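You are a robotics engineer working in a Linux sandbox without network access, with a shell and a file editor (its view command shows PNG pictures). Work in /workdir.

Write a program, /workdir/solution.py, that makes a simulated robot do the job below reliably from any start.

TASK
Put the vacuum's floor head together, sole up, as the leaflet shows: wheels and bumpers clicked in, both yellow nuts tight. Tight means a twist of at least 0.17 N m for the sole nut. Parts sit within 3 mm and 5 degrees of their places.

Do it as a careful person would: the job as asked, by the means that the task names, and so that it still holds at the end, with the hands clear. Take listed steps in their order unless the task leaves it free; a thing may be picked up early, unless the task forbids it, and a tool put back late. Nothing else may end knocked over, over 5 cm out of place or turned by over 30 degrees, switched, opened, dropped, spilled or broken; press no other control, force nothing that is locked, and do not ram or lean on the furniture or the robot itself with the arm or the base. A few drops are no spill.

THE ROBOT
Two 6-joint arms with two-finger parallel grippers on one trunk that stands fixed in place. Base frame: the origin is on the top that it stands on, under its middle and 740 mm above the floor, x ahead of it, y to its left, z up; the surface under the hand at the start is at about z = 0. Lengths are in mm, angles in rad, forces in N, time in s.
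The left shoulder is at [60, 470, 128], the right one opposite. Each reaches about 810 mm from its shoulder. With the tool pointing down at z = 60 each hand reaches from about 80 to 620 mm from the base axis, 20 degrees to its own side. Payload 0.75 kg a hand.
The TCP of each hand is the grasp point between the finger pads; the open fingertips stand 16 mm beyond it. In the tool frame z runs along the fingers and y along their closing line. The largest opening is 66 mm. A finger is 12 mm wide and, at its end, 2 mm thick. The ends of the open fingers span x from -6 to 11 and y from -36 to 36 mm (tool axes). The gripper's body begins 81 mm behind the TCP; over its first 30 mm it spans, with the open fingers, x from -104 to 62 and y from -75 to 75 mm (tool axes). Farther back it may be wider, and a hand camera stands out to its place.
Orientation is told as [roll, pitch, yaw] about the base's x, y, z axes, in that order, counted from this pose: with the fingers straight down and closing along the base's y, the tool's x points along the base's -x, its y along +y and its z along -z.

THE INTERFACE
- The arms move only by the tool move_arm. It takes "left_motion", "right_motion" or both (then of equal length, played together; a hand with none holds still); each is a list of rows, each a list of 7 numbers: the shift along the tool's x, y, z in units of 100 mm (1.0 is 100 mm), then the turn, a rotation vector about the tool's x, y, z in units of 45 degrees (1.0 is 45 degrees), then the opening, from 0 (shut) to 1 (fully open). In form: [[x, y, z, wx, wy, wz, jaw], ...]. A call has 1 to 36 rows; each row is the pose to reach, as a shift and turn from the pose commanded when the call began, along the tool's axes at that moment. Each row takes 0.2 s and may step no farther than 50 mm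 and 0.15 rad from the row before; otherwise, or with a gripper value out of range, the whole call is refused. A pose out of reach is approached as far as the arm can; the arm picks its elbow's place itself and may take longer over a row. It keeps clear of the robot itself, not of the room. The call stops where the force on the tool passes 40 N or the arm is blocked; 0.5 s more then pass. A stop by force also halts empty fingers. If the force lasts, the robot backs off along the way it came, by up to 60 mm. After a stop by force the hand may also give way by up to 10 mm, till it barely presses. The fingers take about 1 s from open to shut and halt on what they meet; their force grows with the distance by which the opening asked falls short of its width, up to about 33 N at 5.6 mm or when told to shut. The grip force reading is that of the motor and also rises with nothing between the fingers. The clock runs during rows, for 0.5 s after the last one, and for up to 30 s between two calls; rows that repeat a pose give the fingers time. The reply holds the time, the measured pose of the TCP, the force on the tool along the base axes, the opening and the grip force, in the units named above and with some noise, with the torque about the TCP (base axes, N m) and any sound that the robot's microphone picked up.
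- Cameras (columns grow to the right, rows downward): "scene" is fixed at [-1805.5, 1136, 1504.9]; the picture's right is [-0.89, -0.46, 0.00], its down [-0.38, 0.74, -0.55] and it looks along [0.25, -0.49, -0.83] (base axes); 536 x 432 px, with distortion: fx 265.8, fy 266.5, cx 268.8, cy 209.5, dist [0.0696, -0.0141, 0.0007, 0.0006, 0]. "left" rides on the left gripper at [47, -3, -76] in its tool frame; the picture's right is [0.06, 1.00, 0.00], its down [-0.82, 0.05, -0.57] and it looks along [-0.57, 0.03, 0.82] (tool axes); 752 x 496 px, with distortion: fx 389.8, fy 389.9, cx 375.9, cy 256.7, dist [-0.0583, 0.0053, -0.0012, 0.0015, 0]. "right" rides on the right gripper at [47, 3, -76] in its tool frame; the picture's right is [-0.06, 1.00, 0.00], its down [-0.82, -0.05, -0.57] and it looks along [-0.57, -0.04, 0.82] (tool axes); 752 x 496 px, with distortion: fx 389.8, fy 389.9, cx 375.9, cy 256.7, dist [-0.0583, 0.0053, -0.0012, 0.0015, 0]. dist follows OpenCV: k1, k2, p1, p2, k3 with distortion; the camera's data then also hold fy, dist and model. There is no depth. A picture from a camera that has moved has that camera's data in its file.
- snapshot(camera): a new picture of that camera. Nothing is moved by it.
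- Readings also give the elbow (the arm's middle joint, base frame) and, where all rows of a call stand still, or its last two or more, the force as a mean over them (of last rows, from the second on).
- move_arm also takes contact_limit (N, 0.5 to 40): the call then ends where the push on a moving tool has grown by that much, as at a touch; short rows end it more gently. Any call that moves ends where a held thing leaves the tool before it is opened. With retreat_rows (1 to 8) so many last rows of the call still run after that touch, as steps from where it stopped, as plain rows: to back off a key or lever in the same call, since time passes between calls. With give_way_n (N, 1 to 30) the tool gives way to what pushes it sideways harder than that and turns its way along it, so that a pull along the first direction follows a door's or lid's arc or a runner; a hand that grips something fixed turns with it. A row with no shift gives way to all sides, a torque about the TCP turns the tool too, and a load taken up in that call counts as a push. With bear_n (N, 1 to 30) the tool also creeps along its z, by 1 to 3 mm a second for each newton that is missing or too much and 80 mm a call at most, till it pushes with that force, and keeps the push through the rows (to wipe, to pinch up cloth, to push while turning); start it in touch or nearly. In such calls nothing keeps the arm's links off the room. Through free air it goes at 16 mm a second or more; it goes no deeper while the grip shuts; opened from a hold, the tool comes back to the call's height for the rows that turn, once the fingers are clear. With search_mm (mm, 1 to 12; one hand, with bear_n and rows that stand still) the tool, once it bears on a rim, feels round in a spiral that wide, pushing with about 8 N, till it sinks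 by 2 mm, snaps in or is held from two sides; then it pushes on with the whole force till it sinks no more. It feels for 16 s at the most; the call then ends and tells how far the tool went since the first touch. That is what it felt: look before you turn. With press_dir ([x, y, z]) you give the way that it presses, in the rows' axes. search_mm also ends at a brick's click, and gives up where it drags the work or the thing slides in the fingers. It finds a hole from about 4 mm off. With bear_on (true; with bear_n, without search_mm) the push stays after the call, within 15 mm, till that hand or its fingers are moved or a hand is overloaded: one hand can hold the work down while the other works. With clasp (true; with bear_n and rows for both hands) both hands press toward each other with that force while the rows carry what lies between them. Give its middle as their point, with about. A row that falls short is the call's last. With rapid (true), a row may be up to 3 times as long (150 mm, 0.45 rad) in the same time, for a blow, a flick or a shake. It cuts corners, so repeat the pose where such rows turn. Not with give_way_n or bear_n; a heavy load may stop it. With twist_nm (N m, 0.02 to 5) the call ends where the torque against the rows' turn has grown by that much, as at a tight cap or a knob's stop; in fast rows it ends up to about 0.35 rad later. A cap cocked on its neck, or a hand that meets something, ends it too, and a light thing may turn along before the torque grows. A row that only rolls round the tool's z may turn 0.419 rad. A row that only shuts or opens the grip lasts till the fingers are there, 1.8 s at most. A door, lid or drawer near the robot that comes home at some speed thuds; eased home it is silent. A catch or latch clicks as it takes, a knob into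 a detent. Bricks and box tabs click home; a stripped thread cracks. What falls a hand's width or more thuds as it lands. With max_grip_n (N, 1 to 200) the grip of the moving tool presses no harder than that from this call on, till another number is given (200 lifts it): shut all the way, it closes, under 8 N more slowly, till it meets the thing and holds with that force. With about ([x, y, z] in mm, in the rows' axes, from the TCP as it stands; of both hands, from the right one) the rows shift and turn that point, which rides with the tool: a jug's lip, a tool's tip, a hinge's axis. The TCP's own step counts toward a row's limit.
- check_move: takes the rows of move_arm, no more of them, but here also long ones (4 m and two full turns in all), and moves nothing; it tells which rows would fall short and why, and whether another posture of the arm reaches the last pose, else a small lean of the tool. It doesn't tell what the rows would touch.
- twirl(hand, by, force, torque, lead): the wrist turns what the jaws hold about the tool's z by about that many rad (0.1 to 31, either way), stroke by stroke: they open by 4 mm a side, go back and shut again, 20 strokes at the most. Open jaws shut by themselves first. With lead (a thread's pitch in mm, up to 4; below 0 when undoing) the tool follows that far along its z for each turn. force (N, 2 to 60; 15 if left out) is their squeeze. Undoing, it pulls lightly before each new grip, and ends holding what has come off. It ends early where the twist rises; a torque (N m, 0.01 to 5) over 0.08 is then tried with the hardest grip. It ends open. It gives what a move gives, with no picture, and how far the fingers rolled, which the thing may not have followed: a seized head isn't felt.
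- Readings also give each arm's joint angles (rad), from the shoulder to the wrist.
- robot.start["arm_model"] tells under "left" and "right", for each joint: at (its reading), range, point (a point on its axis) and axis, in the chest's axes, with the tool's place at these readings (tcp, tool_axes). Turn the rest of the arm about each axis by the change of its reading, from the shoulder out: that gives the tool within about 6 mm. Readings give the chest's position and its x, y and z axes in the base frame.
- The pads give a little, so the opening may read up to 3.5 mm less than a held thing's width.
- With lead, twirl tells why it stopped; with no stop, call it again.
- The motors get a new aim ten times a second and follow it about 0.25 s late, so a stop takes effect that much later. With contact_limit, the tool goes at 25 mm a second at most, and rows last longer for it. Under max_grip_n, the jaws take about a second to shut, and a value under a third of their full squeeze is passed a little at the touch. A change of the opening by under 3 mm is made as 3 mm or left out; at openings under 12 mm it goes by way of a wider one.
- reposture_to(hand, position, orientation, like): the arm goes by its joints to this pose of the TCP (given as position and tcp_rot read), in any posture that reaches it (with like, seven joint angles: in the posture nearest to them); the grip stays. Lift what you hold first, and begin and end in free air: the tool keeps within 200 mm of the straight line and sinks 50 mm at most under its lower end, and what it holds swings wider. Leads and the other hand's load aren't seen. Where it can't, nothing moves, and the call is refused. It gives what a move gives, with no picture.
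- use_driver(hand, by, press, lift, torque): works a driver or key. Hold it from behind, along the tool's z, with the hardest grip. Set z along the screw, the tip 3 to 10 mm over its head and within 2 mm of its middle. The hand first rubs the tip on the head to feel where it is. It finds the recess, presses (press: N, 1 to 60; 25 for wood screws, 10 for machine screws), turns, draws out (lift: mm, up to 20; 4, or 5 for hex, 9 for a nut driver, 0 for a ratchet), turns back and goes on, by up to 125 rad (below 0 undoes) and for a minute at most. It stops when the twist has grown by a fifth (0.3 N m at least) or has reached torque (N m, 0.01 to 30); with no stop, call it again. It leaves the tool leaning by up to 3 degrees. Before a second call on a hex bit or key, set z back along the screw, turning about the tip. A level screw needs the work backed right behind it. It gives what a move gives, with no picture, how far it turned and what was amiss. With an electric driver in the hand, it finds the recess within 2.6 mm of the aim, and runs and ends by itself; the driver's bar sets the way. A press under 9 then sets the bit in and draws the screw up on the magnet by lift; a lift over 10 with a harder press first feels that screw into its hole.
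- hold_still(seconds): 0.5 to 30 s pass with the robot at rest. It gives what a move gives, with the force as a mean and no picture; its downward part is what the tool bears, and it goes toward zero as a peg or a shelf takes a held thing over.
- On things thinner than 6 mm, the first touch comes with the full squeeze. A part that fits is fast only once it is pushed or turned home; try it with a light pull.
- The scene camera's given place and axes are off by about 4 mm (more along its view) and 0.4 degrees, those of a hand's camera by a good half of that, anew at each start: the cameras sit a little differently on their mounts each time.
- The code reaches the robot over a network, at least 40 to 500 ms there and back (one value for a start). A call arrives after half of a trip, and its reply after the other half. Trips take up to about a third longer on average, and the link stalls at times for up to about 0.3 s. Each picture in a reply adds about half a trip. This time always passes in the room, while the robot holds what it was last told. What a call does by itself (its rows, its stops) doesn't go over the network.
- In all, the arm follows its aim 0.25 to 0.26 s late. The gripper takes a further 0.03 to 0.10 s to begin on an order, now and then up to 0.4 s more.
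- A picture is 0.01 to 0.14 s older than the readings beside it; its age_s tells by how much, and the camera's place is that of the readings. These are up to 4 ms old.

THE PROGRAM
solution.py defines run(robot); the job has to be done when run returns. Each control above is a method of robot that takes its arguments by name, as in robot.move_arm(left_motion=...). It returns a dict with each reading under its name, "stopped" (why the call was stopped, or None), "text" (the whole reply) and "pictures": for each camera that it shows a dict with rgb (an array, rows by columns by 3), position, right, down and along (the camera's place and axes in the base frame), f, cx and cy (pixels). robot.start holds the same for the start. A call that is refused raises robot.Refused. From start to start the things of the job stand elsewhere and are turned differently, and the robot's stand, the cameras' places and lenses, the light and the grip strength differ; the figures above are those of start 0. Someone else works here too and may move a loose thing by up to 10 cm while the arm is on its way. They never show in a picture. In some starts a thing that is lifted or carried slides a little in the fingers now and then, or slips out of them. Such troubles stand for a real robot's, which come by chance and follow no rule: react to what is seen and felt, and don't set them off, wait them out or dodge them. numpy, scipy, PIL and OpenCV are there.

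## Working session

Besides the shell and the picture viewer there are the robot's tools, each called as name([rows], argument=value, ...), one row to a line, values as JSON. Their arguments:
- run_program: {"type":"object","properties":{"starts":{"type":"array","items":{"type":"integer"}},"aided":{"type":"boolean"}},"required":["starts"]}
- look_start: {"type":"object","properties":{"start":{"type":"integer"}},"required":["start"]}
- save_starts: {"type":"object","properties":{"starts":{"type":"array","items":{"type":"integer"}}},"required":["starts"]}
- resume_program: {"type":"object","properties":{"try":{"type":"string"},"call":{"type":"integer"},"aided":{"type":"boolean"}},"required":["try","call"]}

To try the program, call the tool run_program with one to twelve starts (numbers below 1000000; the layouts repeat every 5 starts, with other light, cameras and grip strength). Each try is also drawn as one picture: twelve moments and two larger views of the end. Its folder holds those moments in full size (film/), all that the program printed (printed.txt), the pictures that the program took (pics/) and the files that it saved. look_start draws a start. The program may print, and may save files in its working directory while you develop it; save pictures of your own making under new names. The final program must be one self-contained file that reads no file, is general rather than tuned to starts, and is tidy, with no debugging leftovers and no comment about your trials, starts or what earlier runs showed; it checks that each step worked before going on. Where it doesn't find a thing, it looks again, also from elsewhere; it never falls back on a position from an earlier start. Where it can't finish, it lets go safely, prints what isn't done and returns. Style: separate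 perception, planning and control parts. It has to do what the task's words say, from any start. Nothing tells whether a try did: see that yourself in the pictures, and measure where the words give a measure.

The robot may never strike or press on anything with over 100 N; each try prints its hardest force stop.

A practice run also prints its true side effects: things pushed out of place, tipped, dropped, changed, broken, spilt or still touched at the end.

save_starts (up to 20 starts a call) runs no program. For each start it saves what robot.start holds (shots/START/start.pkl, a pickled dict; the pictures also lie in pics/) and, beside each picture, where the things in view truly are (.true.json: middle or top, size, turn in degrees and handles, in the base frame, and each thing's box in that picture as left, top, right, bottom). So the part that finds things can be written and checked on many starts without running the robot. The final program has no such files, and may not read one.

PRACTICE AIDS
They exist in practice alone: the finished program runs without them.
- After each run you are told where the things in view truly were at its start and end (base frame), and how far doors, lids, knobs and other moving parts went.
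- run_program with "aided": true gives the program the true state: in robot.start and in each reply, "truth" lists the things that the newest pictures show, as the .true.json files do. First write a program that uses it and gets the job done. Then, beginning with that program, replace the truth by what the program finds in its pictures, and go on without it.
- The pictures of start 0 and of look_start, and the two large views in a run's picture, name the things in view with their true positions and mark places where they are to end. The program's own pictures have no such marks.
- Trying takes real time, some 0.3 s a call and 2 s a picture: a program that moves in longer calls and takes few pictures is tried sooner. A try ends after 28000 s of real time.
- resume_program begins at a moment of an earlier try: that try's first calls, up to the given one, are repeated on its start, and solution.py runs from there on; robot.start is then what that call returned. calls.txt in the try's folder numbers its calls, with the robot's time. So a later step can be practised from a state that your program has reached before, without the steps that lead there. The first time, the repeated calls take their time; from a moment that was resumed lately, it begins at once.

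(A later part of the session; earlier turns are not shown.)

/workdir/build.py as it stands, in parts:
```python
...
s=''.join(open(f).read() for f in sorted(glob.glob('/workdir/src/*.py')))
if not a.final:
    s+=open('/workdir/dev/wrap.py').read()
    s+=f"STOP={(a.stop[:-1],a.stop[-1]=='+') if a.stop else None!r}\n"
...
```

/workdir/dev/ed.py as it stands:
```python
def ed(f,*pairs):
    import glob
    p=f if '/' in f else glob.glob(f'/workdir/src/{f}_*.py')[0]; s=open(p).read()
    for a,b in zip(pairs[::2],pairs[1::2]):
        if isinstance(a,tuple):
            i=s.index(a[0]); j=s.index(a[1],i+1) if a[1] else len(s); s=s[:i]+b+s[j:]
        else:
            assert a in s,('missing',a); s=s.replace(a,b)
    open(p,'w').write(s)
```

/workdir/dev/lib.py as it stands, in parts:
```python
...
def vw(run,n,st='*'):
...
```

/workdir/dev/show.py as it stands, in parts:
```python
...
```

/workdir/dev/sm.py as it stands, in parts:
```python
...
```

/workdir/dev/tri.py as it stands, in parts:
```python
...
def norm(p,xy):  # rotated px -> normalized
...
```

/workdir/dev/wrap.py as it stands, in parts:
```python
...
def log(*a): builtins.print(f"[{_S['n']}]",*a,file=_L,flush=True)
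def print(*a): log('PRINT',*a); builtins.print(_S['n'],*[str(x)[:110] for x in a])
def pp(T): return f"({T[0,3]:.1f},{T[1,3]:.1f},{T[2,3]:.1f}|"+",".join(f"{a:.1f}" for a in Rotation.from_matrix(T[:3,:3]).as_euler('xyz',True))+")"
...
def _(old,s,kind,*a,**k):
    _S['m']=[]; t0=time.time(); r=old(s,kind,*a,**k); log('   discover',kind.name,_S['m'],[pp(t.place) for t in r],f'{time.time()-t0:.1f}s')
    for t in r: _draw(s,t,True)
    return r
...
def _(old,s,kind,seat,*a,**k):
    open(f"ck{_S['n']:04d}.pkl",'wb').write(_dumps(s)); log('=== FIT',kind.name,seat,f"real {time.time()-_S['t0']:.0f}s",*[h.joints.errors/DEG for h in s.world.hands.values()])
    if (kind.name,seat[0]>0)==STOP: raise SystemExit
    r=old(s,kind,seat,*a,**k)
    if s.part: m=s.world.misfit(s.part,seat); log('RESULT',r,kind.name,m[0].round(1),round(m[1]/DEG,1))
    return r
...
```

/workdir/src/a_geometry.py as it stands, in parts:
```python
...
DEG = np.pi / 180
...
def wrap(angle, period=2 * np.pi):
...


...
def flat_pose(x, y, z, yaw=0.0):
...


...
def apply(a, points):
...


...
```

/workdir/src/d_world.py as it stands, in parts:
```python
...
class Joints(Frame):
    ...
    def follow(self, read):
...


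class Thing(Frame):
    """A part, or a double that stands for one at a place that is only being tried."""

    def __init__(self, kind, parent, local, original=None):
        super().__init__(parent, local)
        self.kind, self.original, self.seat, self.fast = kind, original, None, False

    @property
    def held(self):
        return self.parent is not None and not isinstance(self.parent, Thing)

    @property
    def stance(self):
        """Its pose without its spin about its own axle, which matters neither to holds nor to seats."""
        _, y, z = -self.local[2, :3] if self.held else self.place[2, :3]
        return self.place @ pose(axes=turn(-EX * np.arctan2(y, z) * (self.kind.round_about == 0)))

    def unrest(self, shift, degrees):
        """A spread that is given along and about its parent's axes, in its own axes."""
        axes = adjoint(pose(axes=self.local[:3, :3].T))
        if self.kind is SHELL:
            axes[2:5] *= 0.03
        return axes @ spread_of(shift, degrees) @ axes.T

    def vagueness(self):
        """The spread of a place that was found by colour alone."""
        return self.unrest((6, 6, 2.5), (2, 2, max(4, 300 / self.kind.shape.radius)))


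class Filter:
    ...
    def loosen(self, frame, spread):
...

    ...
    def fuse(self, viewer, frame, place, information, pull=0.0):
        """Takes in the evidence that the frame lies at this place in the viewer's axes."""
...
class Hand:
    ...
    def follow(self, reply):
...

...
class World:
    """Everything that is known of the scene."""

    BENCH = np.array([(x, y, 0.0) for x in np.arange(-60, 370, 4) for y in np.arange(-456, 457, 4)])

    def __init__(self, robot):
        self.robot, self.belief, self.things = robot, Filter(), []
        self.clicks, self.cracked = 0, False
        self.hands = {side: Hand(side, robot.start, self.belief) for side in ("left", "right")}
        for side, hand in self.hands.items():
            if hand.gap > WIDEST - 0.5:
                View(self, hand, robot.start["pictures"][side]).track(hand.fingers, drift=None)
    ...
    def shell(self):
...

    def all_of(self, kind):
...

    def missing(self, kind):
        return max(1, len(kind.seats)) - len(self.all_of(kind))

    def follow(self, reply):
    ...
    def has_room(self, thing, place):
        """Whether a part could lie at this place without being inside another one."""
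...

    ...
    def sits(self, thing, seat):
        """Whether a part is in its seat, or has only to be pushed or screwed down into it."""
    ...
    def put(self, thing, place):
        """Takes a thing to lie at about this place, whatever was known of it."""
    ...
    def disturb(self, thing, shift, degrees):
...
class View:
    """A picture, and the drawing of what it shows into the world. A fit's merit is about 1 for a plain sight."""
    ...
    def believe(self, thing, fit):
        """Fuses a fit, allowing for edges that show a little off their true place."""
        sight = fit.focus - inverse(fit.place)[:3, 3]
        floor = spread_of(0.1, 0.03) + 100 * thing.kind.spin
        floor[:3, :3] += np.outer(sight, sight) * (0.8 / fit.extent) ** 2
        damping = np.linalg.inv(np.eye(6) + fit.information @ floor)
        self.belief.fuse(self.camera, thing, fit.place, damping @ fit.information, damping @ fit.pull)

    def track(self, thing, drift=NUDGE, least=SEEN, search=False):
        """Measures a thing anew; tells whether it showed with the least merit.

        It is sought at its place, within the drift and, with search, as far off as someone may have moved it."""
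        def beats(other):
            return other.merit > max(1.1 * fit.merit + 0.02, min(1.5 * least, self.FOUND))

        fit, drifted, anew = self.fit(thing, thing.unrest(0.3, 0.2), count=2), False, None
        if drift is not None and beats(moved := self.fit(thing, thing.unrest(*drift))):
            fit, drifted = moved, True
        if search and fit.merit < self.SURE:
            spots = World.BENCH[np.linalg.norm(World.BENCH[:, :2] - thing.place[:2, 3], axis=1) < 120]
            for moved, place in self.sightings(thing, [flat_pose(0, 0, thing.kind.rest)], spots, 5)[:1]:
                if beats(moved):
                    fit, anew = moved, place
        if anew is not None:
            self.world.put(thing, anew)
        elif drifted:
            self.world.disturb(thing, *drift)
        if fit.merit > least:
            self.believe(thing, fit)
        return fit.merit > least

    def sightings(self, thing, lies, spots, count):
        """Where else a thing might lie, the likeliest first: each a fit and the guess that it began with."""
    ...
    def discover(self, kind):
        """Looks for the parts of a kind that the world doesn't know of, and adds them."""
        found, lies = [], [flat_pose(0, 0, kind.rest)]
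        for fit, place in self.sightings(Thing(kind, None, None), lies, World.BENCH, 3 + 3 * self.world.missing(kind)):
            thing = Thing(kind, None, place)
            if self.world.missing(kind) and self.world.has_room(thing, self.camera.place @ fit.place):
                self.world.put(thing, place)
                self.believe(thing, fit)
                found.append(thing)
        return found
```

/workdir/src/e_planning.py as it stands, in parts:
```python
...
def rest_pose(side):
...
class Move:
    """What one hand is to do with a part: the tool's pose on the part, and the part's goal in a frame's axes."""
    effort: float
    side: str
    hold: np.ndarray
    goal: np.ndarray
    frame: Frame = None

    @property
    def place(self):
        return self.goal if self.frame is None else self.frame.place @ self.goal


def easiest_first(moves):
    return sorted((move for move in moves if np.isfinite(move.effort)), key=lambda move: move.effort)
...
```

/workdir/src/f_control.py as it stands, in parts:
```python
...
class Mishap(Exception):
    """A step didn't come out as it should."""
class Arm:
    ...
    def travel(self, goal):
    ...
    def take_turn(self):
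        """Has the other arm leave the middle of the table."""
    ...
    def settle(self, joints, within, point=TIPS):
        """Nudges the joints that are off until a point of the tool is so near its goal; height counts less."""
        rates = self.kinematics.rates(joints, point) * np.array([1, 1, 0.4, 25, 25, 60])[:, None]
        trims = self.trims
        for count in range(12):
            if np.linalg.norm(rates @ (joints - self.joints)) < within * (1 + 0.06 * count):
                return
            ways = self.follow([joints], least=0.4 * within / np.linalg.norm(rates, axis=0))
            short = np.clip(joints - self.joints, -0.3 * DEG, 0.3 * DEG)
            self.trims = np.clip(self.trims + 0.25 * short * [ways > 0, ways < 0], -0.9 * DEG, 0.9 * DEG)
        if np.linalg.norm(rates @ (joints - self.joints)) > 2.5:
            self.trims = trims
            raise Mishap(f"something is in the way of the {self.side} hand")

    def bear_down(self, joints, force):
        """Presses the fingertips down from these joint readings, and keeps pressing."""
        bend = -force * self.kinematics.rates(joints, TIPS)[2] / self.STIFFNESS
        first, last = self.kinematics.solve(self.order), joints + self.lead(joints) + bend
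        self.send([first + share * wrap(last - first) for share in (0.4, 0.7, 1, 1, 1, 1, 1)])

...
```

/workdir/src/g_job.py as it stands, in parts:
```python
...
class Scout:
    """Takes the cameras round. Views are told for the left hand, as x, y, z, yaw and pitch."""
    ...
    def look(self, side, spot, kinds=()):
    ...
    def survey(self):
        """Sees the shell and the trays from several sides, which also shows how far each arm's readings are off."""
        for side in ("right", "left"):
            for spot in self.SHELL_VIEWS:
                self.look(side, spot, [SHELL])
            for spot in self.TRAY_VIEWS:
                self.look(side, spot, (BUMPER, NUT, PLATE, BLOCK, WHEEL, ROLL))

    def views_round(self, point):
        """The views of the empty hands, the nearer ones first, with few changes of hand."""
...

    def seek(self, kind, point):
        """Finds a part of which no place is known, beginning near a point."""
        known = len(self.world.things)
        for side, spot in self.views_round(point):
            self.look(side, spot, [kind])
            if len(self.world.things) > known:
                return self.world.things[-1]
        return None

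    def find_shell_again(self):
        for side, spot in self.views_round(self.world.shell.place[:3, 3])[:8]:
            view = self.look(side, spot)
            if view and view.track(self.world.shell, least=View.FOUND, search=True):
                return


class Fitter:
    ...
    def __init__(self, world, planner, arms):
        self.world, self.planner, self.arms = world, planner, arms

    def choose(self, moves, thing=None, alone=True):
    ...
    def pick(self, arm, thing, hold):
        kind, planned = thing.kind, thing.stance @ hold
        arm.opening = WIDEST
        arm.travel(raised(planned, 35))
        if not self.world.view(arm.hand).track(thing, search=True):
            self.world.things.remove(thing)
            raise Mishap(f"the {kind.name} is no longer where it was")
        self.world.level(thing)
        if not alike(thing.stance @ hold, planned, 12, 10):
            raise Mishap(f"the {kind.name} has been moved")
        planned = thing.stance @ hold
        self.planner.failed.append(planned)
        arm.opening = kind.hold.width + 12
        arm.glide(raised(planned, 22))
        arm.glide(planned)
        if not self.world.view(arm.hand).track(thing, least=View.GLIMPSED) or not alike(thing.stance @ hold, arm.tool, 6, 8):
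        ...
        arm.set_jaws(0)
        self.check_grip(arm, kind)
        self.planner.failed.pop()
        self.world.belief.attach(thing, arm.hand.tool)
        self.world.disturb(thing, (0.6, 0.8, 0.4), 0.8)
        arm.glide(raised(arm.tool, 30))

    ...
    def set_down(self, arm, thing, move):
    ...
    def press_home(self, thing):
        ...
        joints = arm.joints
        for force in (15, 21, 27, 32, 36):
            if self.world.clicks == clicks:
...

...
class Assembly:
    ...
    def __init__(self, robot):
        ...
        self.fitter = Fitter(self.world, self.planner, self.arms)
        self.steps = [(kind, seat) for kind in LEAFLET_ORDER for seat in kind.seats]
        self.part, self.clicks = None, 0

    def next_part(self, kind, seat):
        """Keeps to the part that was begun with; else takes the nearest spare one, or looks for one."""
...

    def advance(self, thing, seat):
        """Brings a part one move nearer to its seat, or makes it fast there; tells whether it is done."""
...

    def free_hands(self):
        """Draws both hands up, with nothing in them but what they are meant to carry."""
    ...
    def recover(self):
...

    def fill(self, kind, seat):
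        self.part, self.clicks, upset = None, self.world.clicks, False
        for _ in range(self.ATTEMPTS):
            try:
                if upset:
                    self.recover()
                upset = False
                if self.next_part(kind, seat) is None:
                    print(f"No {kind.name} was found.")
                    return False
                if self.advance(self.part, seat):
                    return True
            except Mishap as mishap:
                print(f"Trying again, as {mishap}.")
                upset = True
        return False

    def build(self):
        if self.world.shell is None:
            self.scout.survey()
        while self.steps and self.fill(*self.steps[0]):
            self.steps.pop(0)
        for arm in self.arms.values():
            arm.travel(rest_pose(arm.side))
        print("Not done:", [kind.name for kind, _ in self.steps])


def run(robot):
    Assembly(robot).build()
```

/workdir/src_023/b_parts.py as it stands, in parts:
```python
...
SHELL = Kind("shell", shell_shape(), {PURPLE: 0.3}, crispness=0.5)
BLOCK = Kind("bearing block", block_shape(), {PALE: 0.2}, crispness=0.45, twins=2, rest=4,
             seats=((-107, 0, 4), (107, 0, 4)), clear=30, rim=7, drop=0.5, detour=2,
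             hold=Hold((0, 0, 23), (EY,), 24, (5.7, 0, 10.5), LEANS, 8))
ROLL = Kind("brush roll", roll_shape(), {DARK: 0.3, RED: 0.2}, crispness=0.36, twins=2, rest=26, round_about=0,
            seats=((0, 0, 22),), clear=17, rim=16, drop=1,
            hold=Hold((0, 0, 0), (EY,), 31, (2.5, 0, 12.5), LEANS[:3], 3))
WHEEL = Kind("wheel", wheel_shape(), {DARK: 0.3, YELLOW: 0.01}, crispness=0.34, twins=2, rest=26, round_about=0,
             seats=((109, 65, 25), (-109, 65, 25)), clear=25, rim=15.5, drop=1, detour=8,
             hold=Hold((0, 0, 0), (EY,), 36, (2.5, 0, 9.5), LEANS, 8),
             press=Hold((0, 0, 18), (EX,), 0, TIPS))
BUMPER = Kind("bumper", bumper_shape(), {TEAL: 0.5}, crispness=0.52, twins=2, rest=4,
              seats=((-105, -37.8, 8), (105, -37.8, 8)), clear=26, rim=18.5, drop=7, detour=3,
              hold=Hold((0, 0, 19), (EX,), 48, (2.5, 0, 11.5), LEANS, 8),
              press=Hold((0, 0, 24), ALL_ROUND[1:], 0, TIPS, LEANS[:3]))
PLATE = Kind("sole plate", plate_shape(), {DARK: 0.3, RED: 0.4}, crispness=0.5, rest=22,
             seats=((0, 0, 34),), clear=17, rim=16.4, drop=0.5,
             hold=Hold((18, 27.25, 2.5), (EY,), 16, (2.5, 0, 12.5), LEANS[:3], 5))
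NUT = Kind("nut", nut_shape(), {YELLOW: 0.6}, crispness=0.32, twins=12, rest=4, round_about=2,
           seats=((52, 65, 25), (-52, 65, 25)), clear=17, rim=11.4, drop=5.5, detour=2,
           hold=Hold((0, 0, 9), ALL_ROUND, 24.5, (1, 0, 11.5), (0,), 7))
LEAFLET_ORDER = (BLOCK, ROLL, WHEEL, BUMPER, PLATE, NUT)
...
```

```bash
cd /workdir
cat > /tmp/e.py <<'E'
exec(open('/workdir/dev/ed.py').read())
ed('f',('        trims = self.trims\n','    def bear_down'),'''        trims, errors = self.trims, []
        for count in range(16):
            errors.append(np.linalg.norm(rates @ (joints - self.joints)))
            if errors[-1] < within * (1 + 0.08 * count):
                return
            if count > 5 and min(errors) > 2.5:
                self.trims = trims
                raise Mishap(f"something is in the way of the {self.side} hand")
            ways = self.follow([joints], least=0.4 * within / np.linalg.norm(rates, axis=0))
            short = np.clip(joints - self.joints, -0.3 * DEG, 0.3 * DEG)
            self.trims = np.clip(self.trims + 0.25 * short * [ways > 0, ways < 0], -0.9 * DEG, 0.9 * DEG)

''')
ed('d','self.kind, self.original, self.seat, self.fast = kind, original, None, False','self.kind, self.original = kind, original\n        self.merit, self.seat, self.fast = 0.0, None, False',
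'"""A part, or a double that stands for one at a place that is only being tried."""','"""A part, or a double that stands for one at a place that is only being tried; merit tells of its best sighting."""',
'''        return max(1, len(kind.seats)) - len(self.all_of(kind))
''','''        """How many parts of a kind have not yet been seen beyond doubt."""
        return kind.count - sum(thing.merit > View.SURE for thing in self.all_of(kind))
''',
'np.arange(-60, 370, 4)','np.arange(-60, 352, 4)',
('        fit, drifted, anew = self.fit','        if search and'),'''        fit, drifted, anew = self.fit(thing, thing.unrest(0.3, 0.2), count=2), 0, None
        for scale in (1, 3) if drift is not None else ():
            spread = scale ** 2 * thing.unrest(*drift)
            if (scale == 1 or thing.held and fit.merit < self.SURE) and beats(moved := self.fit(thing, spread, 2 + scale)):
                fit, drifted = moved, spread
''',
'''        elif drifted:
            self.world.disturb(thing, *drift)
''','''        else:
            self.belief.loosen(thing, drifted)
''',
'''        self.belief.fuse(self.camera, thing, fit.place, damping @ fit.information, damping @ fit.pull)
''','''        self.belief.fuse(self.camera, thing, fit.place, damping @ fit.information, damping @ fit.pull)
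        thing.merit = max(thing.merit, fit.merit)
''',
('        """Looks for the parts of a kind that the world',''),'''        """Looks for parts of a kind that the world doesn't know of; where there are too many, the least sure ones go."""
        lies = [flat_pose(0, 0, kind.rest)]
        for fit, place in self.sightings(Thing(kind, None, None), lies, World.BENCH, 3 + 3 * self.world.missing(kind)):
            thing = Thing(kind, None, place)
            if self.world.has_room(thing, self.camera.place @ fit.place):
                self.world.put(thing, place)
                self.believe(thing, fit)
        for thing in sorted(self.world.all_of(kind), key=lambda thing: (thing.seat is None, -thing.merit))[kind.count:]:
            self.world.things.remove(thing)


''')
ed('b','''    @property
    def spin''','''    @property
    def count(self):
        return max(1, len(self.seats))

    @property
    def spin''')
ed('g',('    def seek','    def find_shell_again'),'''    def seek(self, kind, point):
        """Looks round, beginning near a point, till one more part of a kind is known beyond doubt."""
        missing = self.world.missing(kind)
        for side, spot in self.views_round(point):
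            if 0 < missing == self.world.missing(kind):
                self.look(side, spot, [kind])

''',
'''                self.look(side, spot, (BUMPER, NUT, PLATE, BLOCK, WHEEL, ROLL))
''','''                self.look(side, spot, (BUMPER, NUT, PLATE, BLOCK, WHEEL, ROLL))
        self.seek(SHELL, np.array(self.SHELL_VIEWS[0]))
''',
'''        self.world, self.planner, self.arms = world, planner, arms
''','''        self.world, self.planner, self.arms, self.way_back = world, planner, arms, None
''',
'''        self.planner.failed.pop()
''','''        self.planner.failed.pop()
        self.way_back = Move(0, arm.side, hold, thing.stance)
''',
'(15, 21, 27, 32, 36)','(15, 21, 27, 32, 36, 40)',
'''        self.steps = [(kind, seat) for kind in LEAFLET_ORDER for seat in kind.seats]
''','',
('    def next_part','    def advance'),'''    def open_steps(self):
        return [(kind, seat) for kind in LEAFLET_ORDER for seat in kind.seats
                if not any(thing.fast and self.world.sits(thing, seat) for thing in self.world.all_of(kind))]

    def next_part(self, kind, seat):
        """Keeps to the part that was begun with; else takes the nearest spare one, or looks for one."""
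        def nearest():
            spare = [thing for thing in self.world.all_of(kind) if thing.seat in (None, seat)]
            return min(spare, key=lambda thing: (thing.merit <= View.SURE, np.linalg.norm(thing.place[:3, 3] - where)), default=None)

        if self.part not in self.world.things:
            where = apply(self.world.shell.place, seat) if self.part is None else self.part.place[:3, 3]
            if self.part is not None or nearest() is None or nearest().merit <= View.SURE:
                self.scout.seek(kind, where)
            self.part = nearest()
        return self.part

''',
('    def fill',''),'''    def fill(self, kind, seat):
        """Works at one seat till its part is fast; tells whether a part is in it, so that the job can go on."""
        self.part, self.clicks, upset, loose = None, self.world.clicks, False, 0
        for _ in range(self.ATTEMPTS):
            try:
                if upset:
                    self.recover()
                upset = False
                if self.next_part(kind, seat) is None:
                    print(f"No {kind.name} was found.")
                    return False
                fast = self.advance(self.part, seat)
                loose += self.part.seat == seat
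                if fast or loose == 3:
                    return True
            except Mishap as mishap:
                print(f"Trying again, as {mishap}.")
                upset = True
        return False

    def leave(self):
        """Puts back what is still in a hand, looks the work over and takes both hands out of the way."""
        with suppress(Mishap):
            self.free_hands()
        for arm in self.arms.values():
            if arm.load is not None:
                with suppress(Mishap):
                    self.fitter.set_down(arm.take_turn(), arm.load, self.fitter.way_back)
        for arm in self.arms.values():
            self.scout.look(arm.side, Scout.SHELL_VIEWS[0])
            with suppress(Mishap):
                arm.travel(rest_pose(arm.side))

    def build(self):
        if self.world.shell is None:
            self.scout.survey()
        for kind, seat in self.open_steps():
            if self.world.shell is None or not self.fill(kind, seat):
                break
        self.leave()
        undone = ", ".join(kind.name for kind, _ in self.open_steps())
        print(f"Not in place or not fast: {undone}." if undone else "The floor head is put together.")
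        if self.world.cracked:
            print("Something was heard to crack.")


def run(robot):
    Assembly(robot).build()
''')
ed('/workdir/dev/wrap.py',"r=old(s,kind,*a,**k); log('   discover'","b=list(s.world.things); old(s,kind,*a,**k); r=[t for t in s.world.things if t not in b]; log('   discover'",
"if s.part: m=","if s.part and s.world.shell: m=")
E
python3 /tmp/e.py; python3 build.py; grep -h "discover" runs/02[34]*/log.txt | grep "'(" | sed -E 's/ +/ /g' | grep -vE "block|wheel" | python3 -c "
import sys,re,collections
D=collections.defaultdict(list)
for l in sys.stdin:
    m=re.search(r'discover (.*?) \[(.*?)\]',l); D[m[1]].append(max(map(float,m[2].split(','))))
for k,v in D.items(): print(k,sorted(v))"; sed -i '$a Thing.merit=1.0' dev/lib.py; cat > /tmp/t.py <<'E'
exec(open('/workdir/dev/lib.py').read())
v=vw(24,42,8); W=v.world
for t in W.all_of(BLOCK): t.merit=.71
v.discover(BLOCK); print([(pp(t.place),t.merit) for t in W.all_of(BLOCK)],W.missing(BLOCK))
v=vw(22,402,2); t,=v.world.all_of(PLATE); t0=time.time(); print(v.track(t,View.SLIDE,.3),pp(t.local),time.time()-t0)
E
python3 /tmp/t.py
```

```text
shell [1.03, 1.03, 1.07, 1.09, 1.11, 1.15, 1.16, 1.19]
bumper [1.04, 1.06, 1.07, 1.08, 1.13, 1.13, 1.14, 1.15, 1.15, 1.16, 1.19, 1.2, 1.21, 1.22, 1.23, 1.23]
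nut [0.96, 0.97, 0.97, 0.98, 0.99, 1.0, 1.09, 1.1]
sole plate [0.84, 0.88, 0.97, 1.0, 1.0, 1.04, 1.05, 1.06]
brush roll [0.72, 0.74, 0.88, 0.89, 0.94, 0.97, 1.13, 1.2]
[('(38.7,339.1,3.4|-0.1,-0.1,83.8)', np.float64(1.174829997106544)), ('(37.4,293.9,3.6|-0.3,0.0,93.0)', np.float64(1.1232542040203786))] 0
True (-16.0,27.3,15.6|-179.7,-0.1,0.5) 0.8026621341705322
```

```bash
cd /workdir; cat > /tmp/e.py <<'E'
exec(open('/workdir/dev/ed.py').read())
ed('d','sum(thing.merit > View.SURE for','sum(not thing.doubtful for',
'''    @property
    def stance''','''    @property
    def doubtful(self):
        return self.merit < (View.FOUND + View.SURE) / 2

    @property
    def stance''')
ed('g','(thing.merit <= View.SURE, np','(thing.doubtful, np','nearest().merit <= View.SURE','nearest().doubtful')
E
python3 /tmp/e.py; python3 build.py
```

```text
(no output)
```

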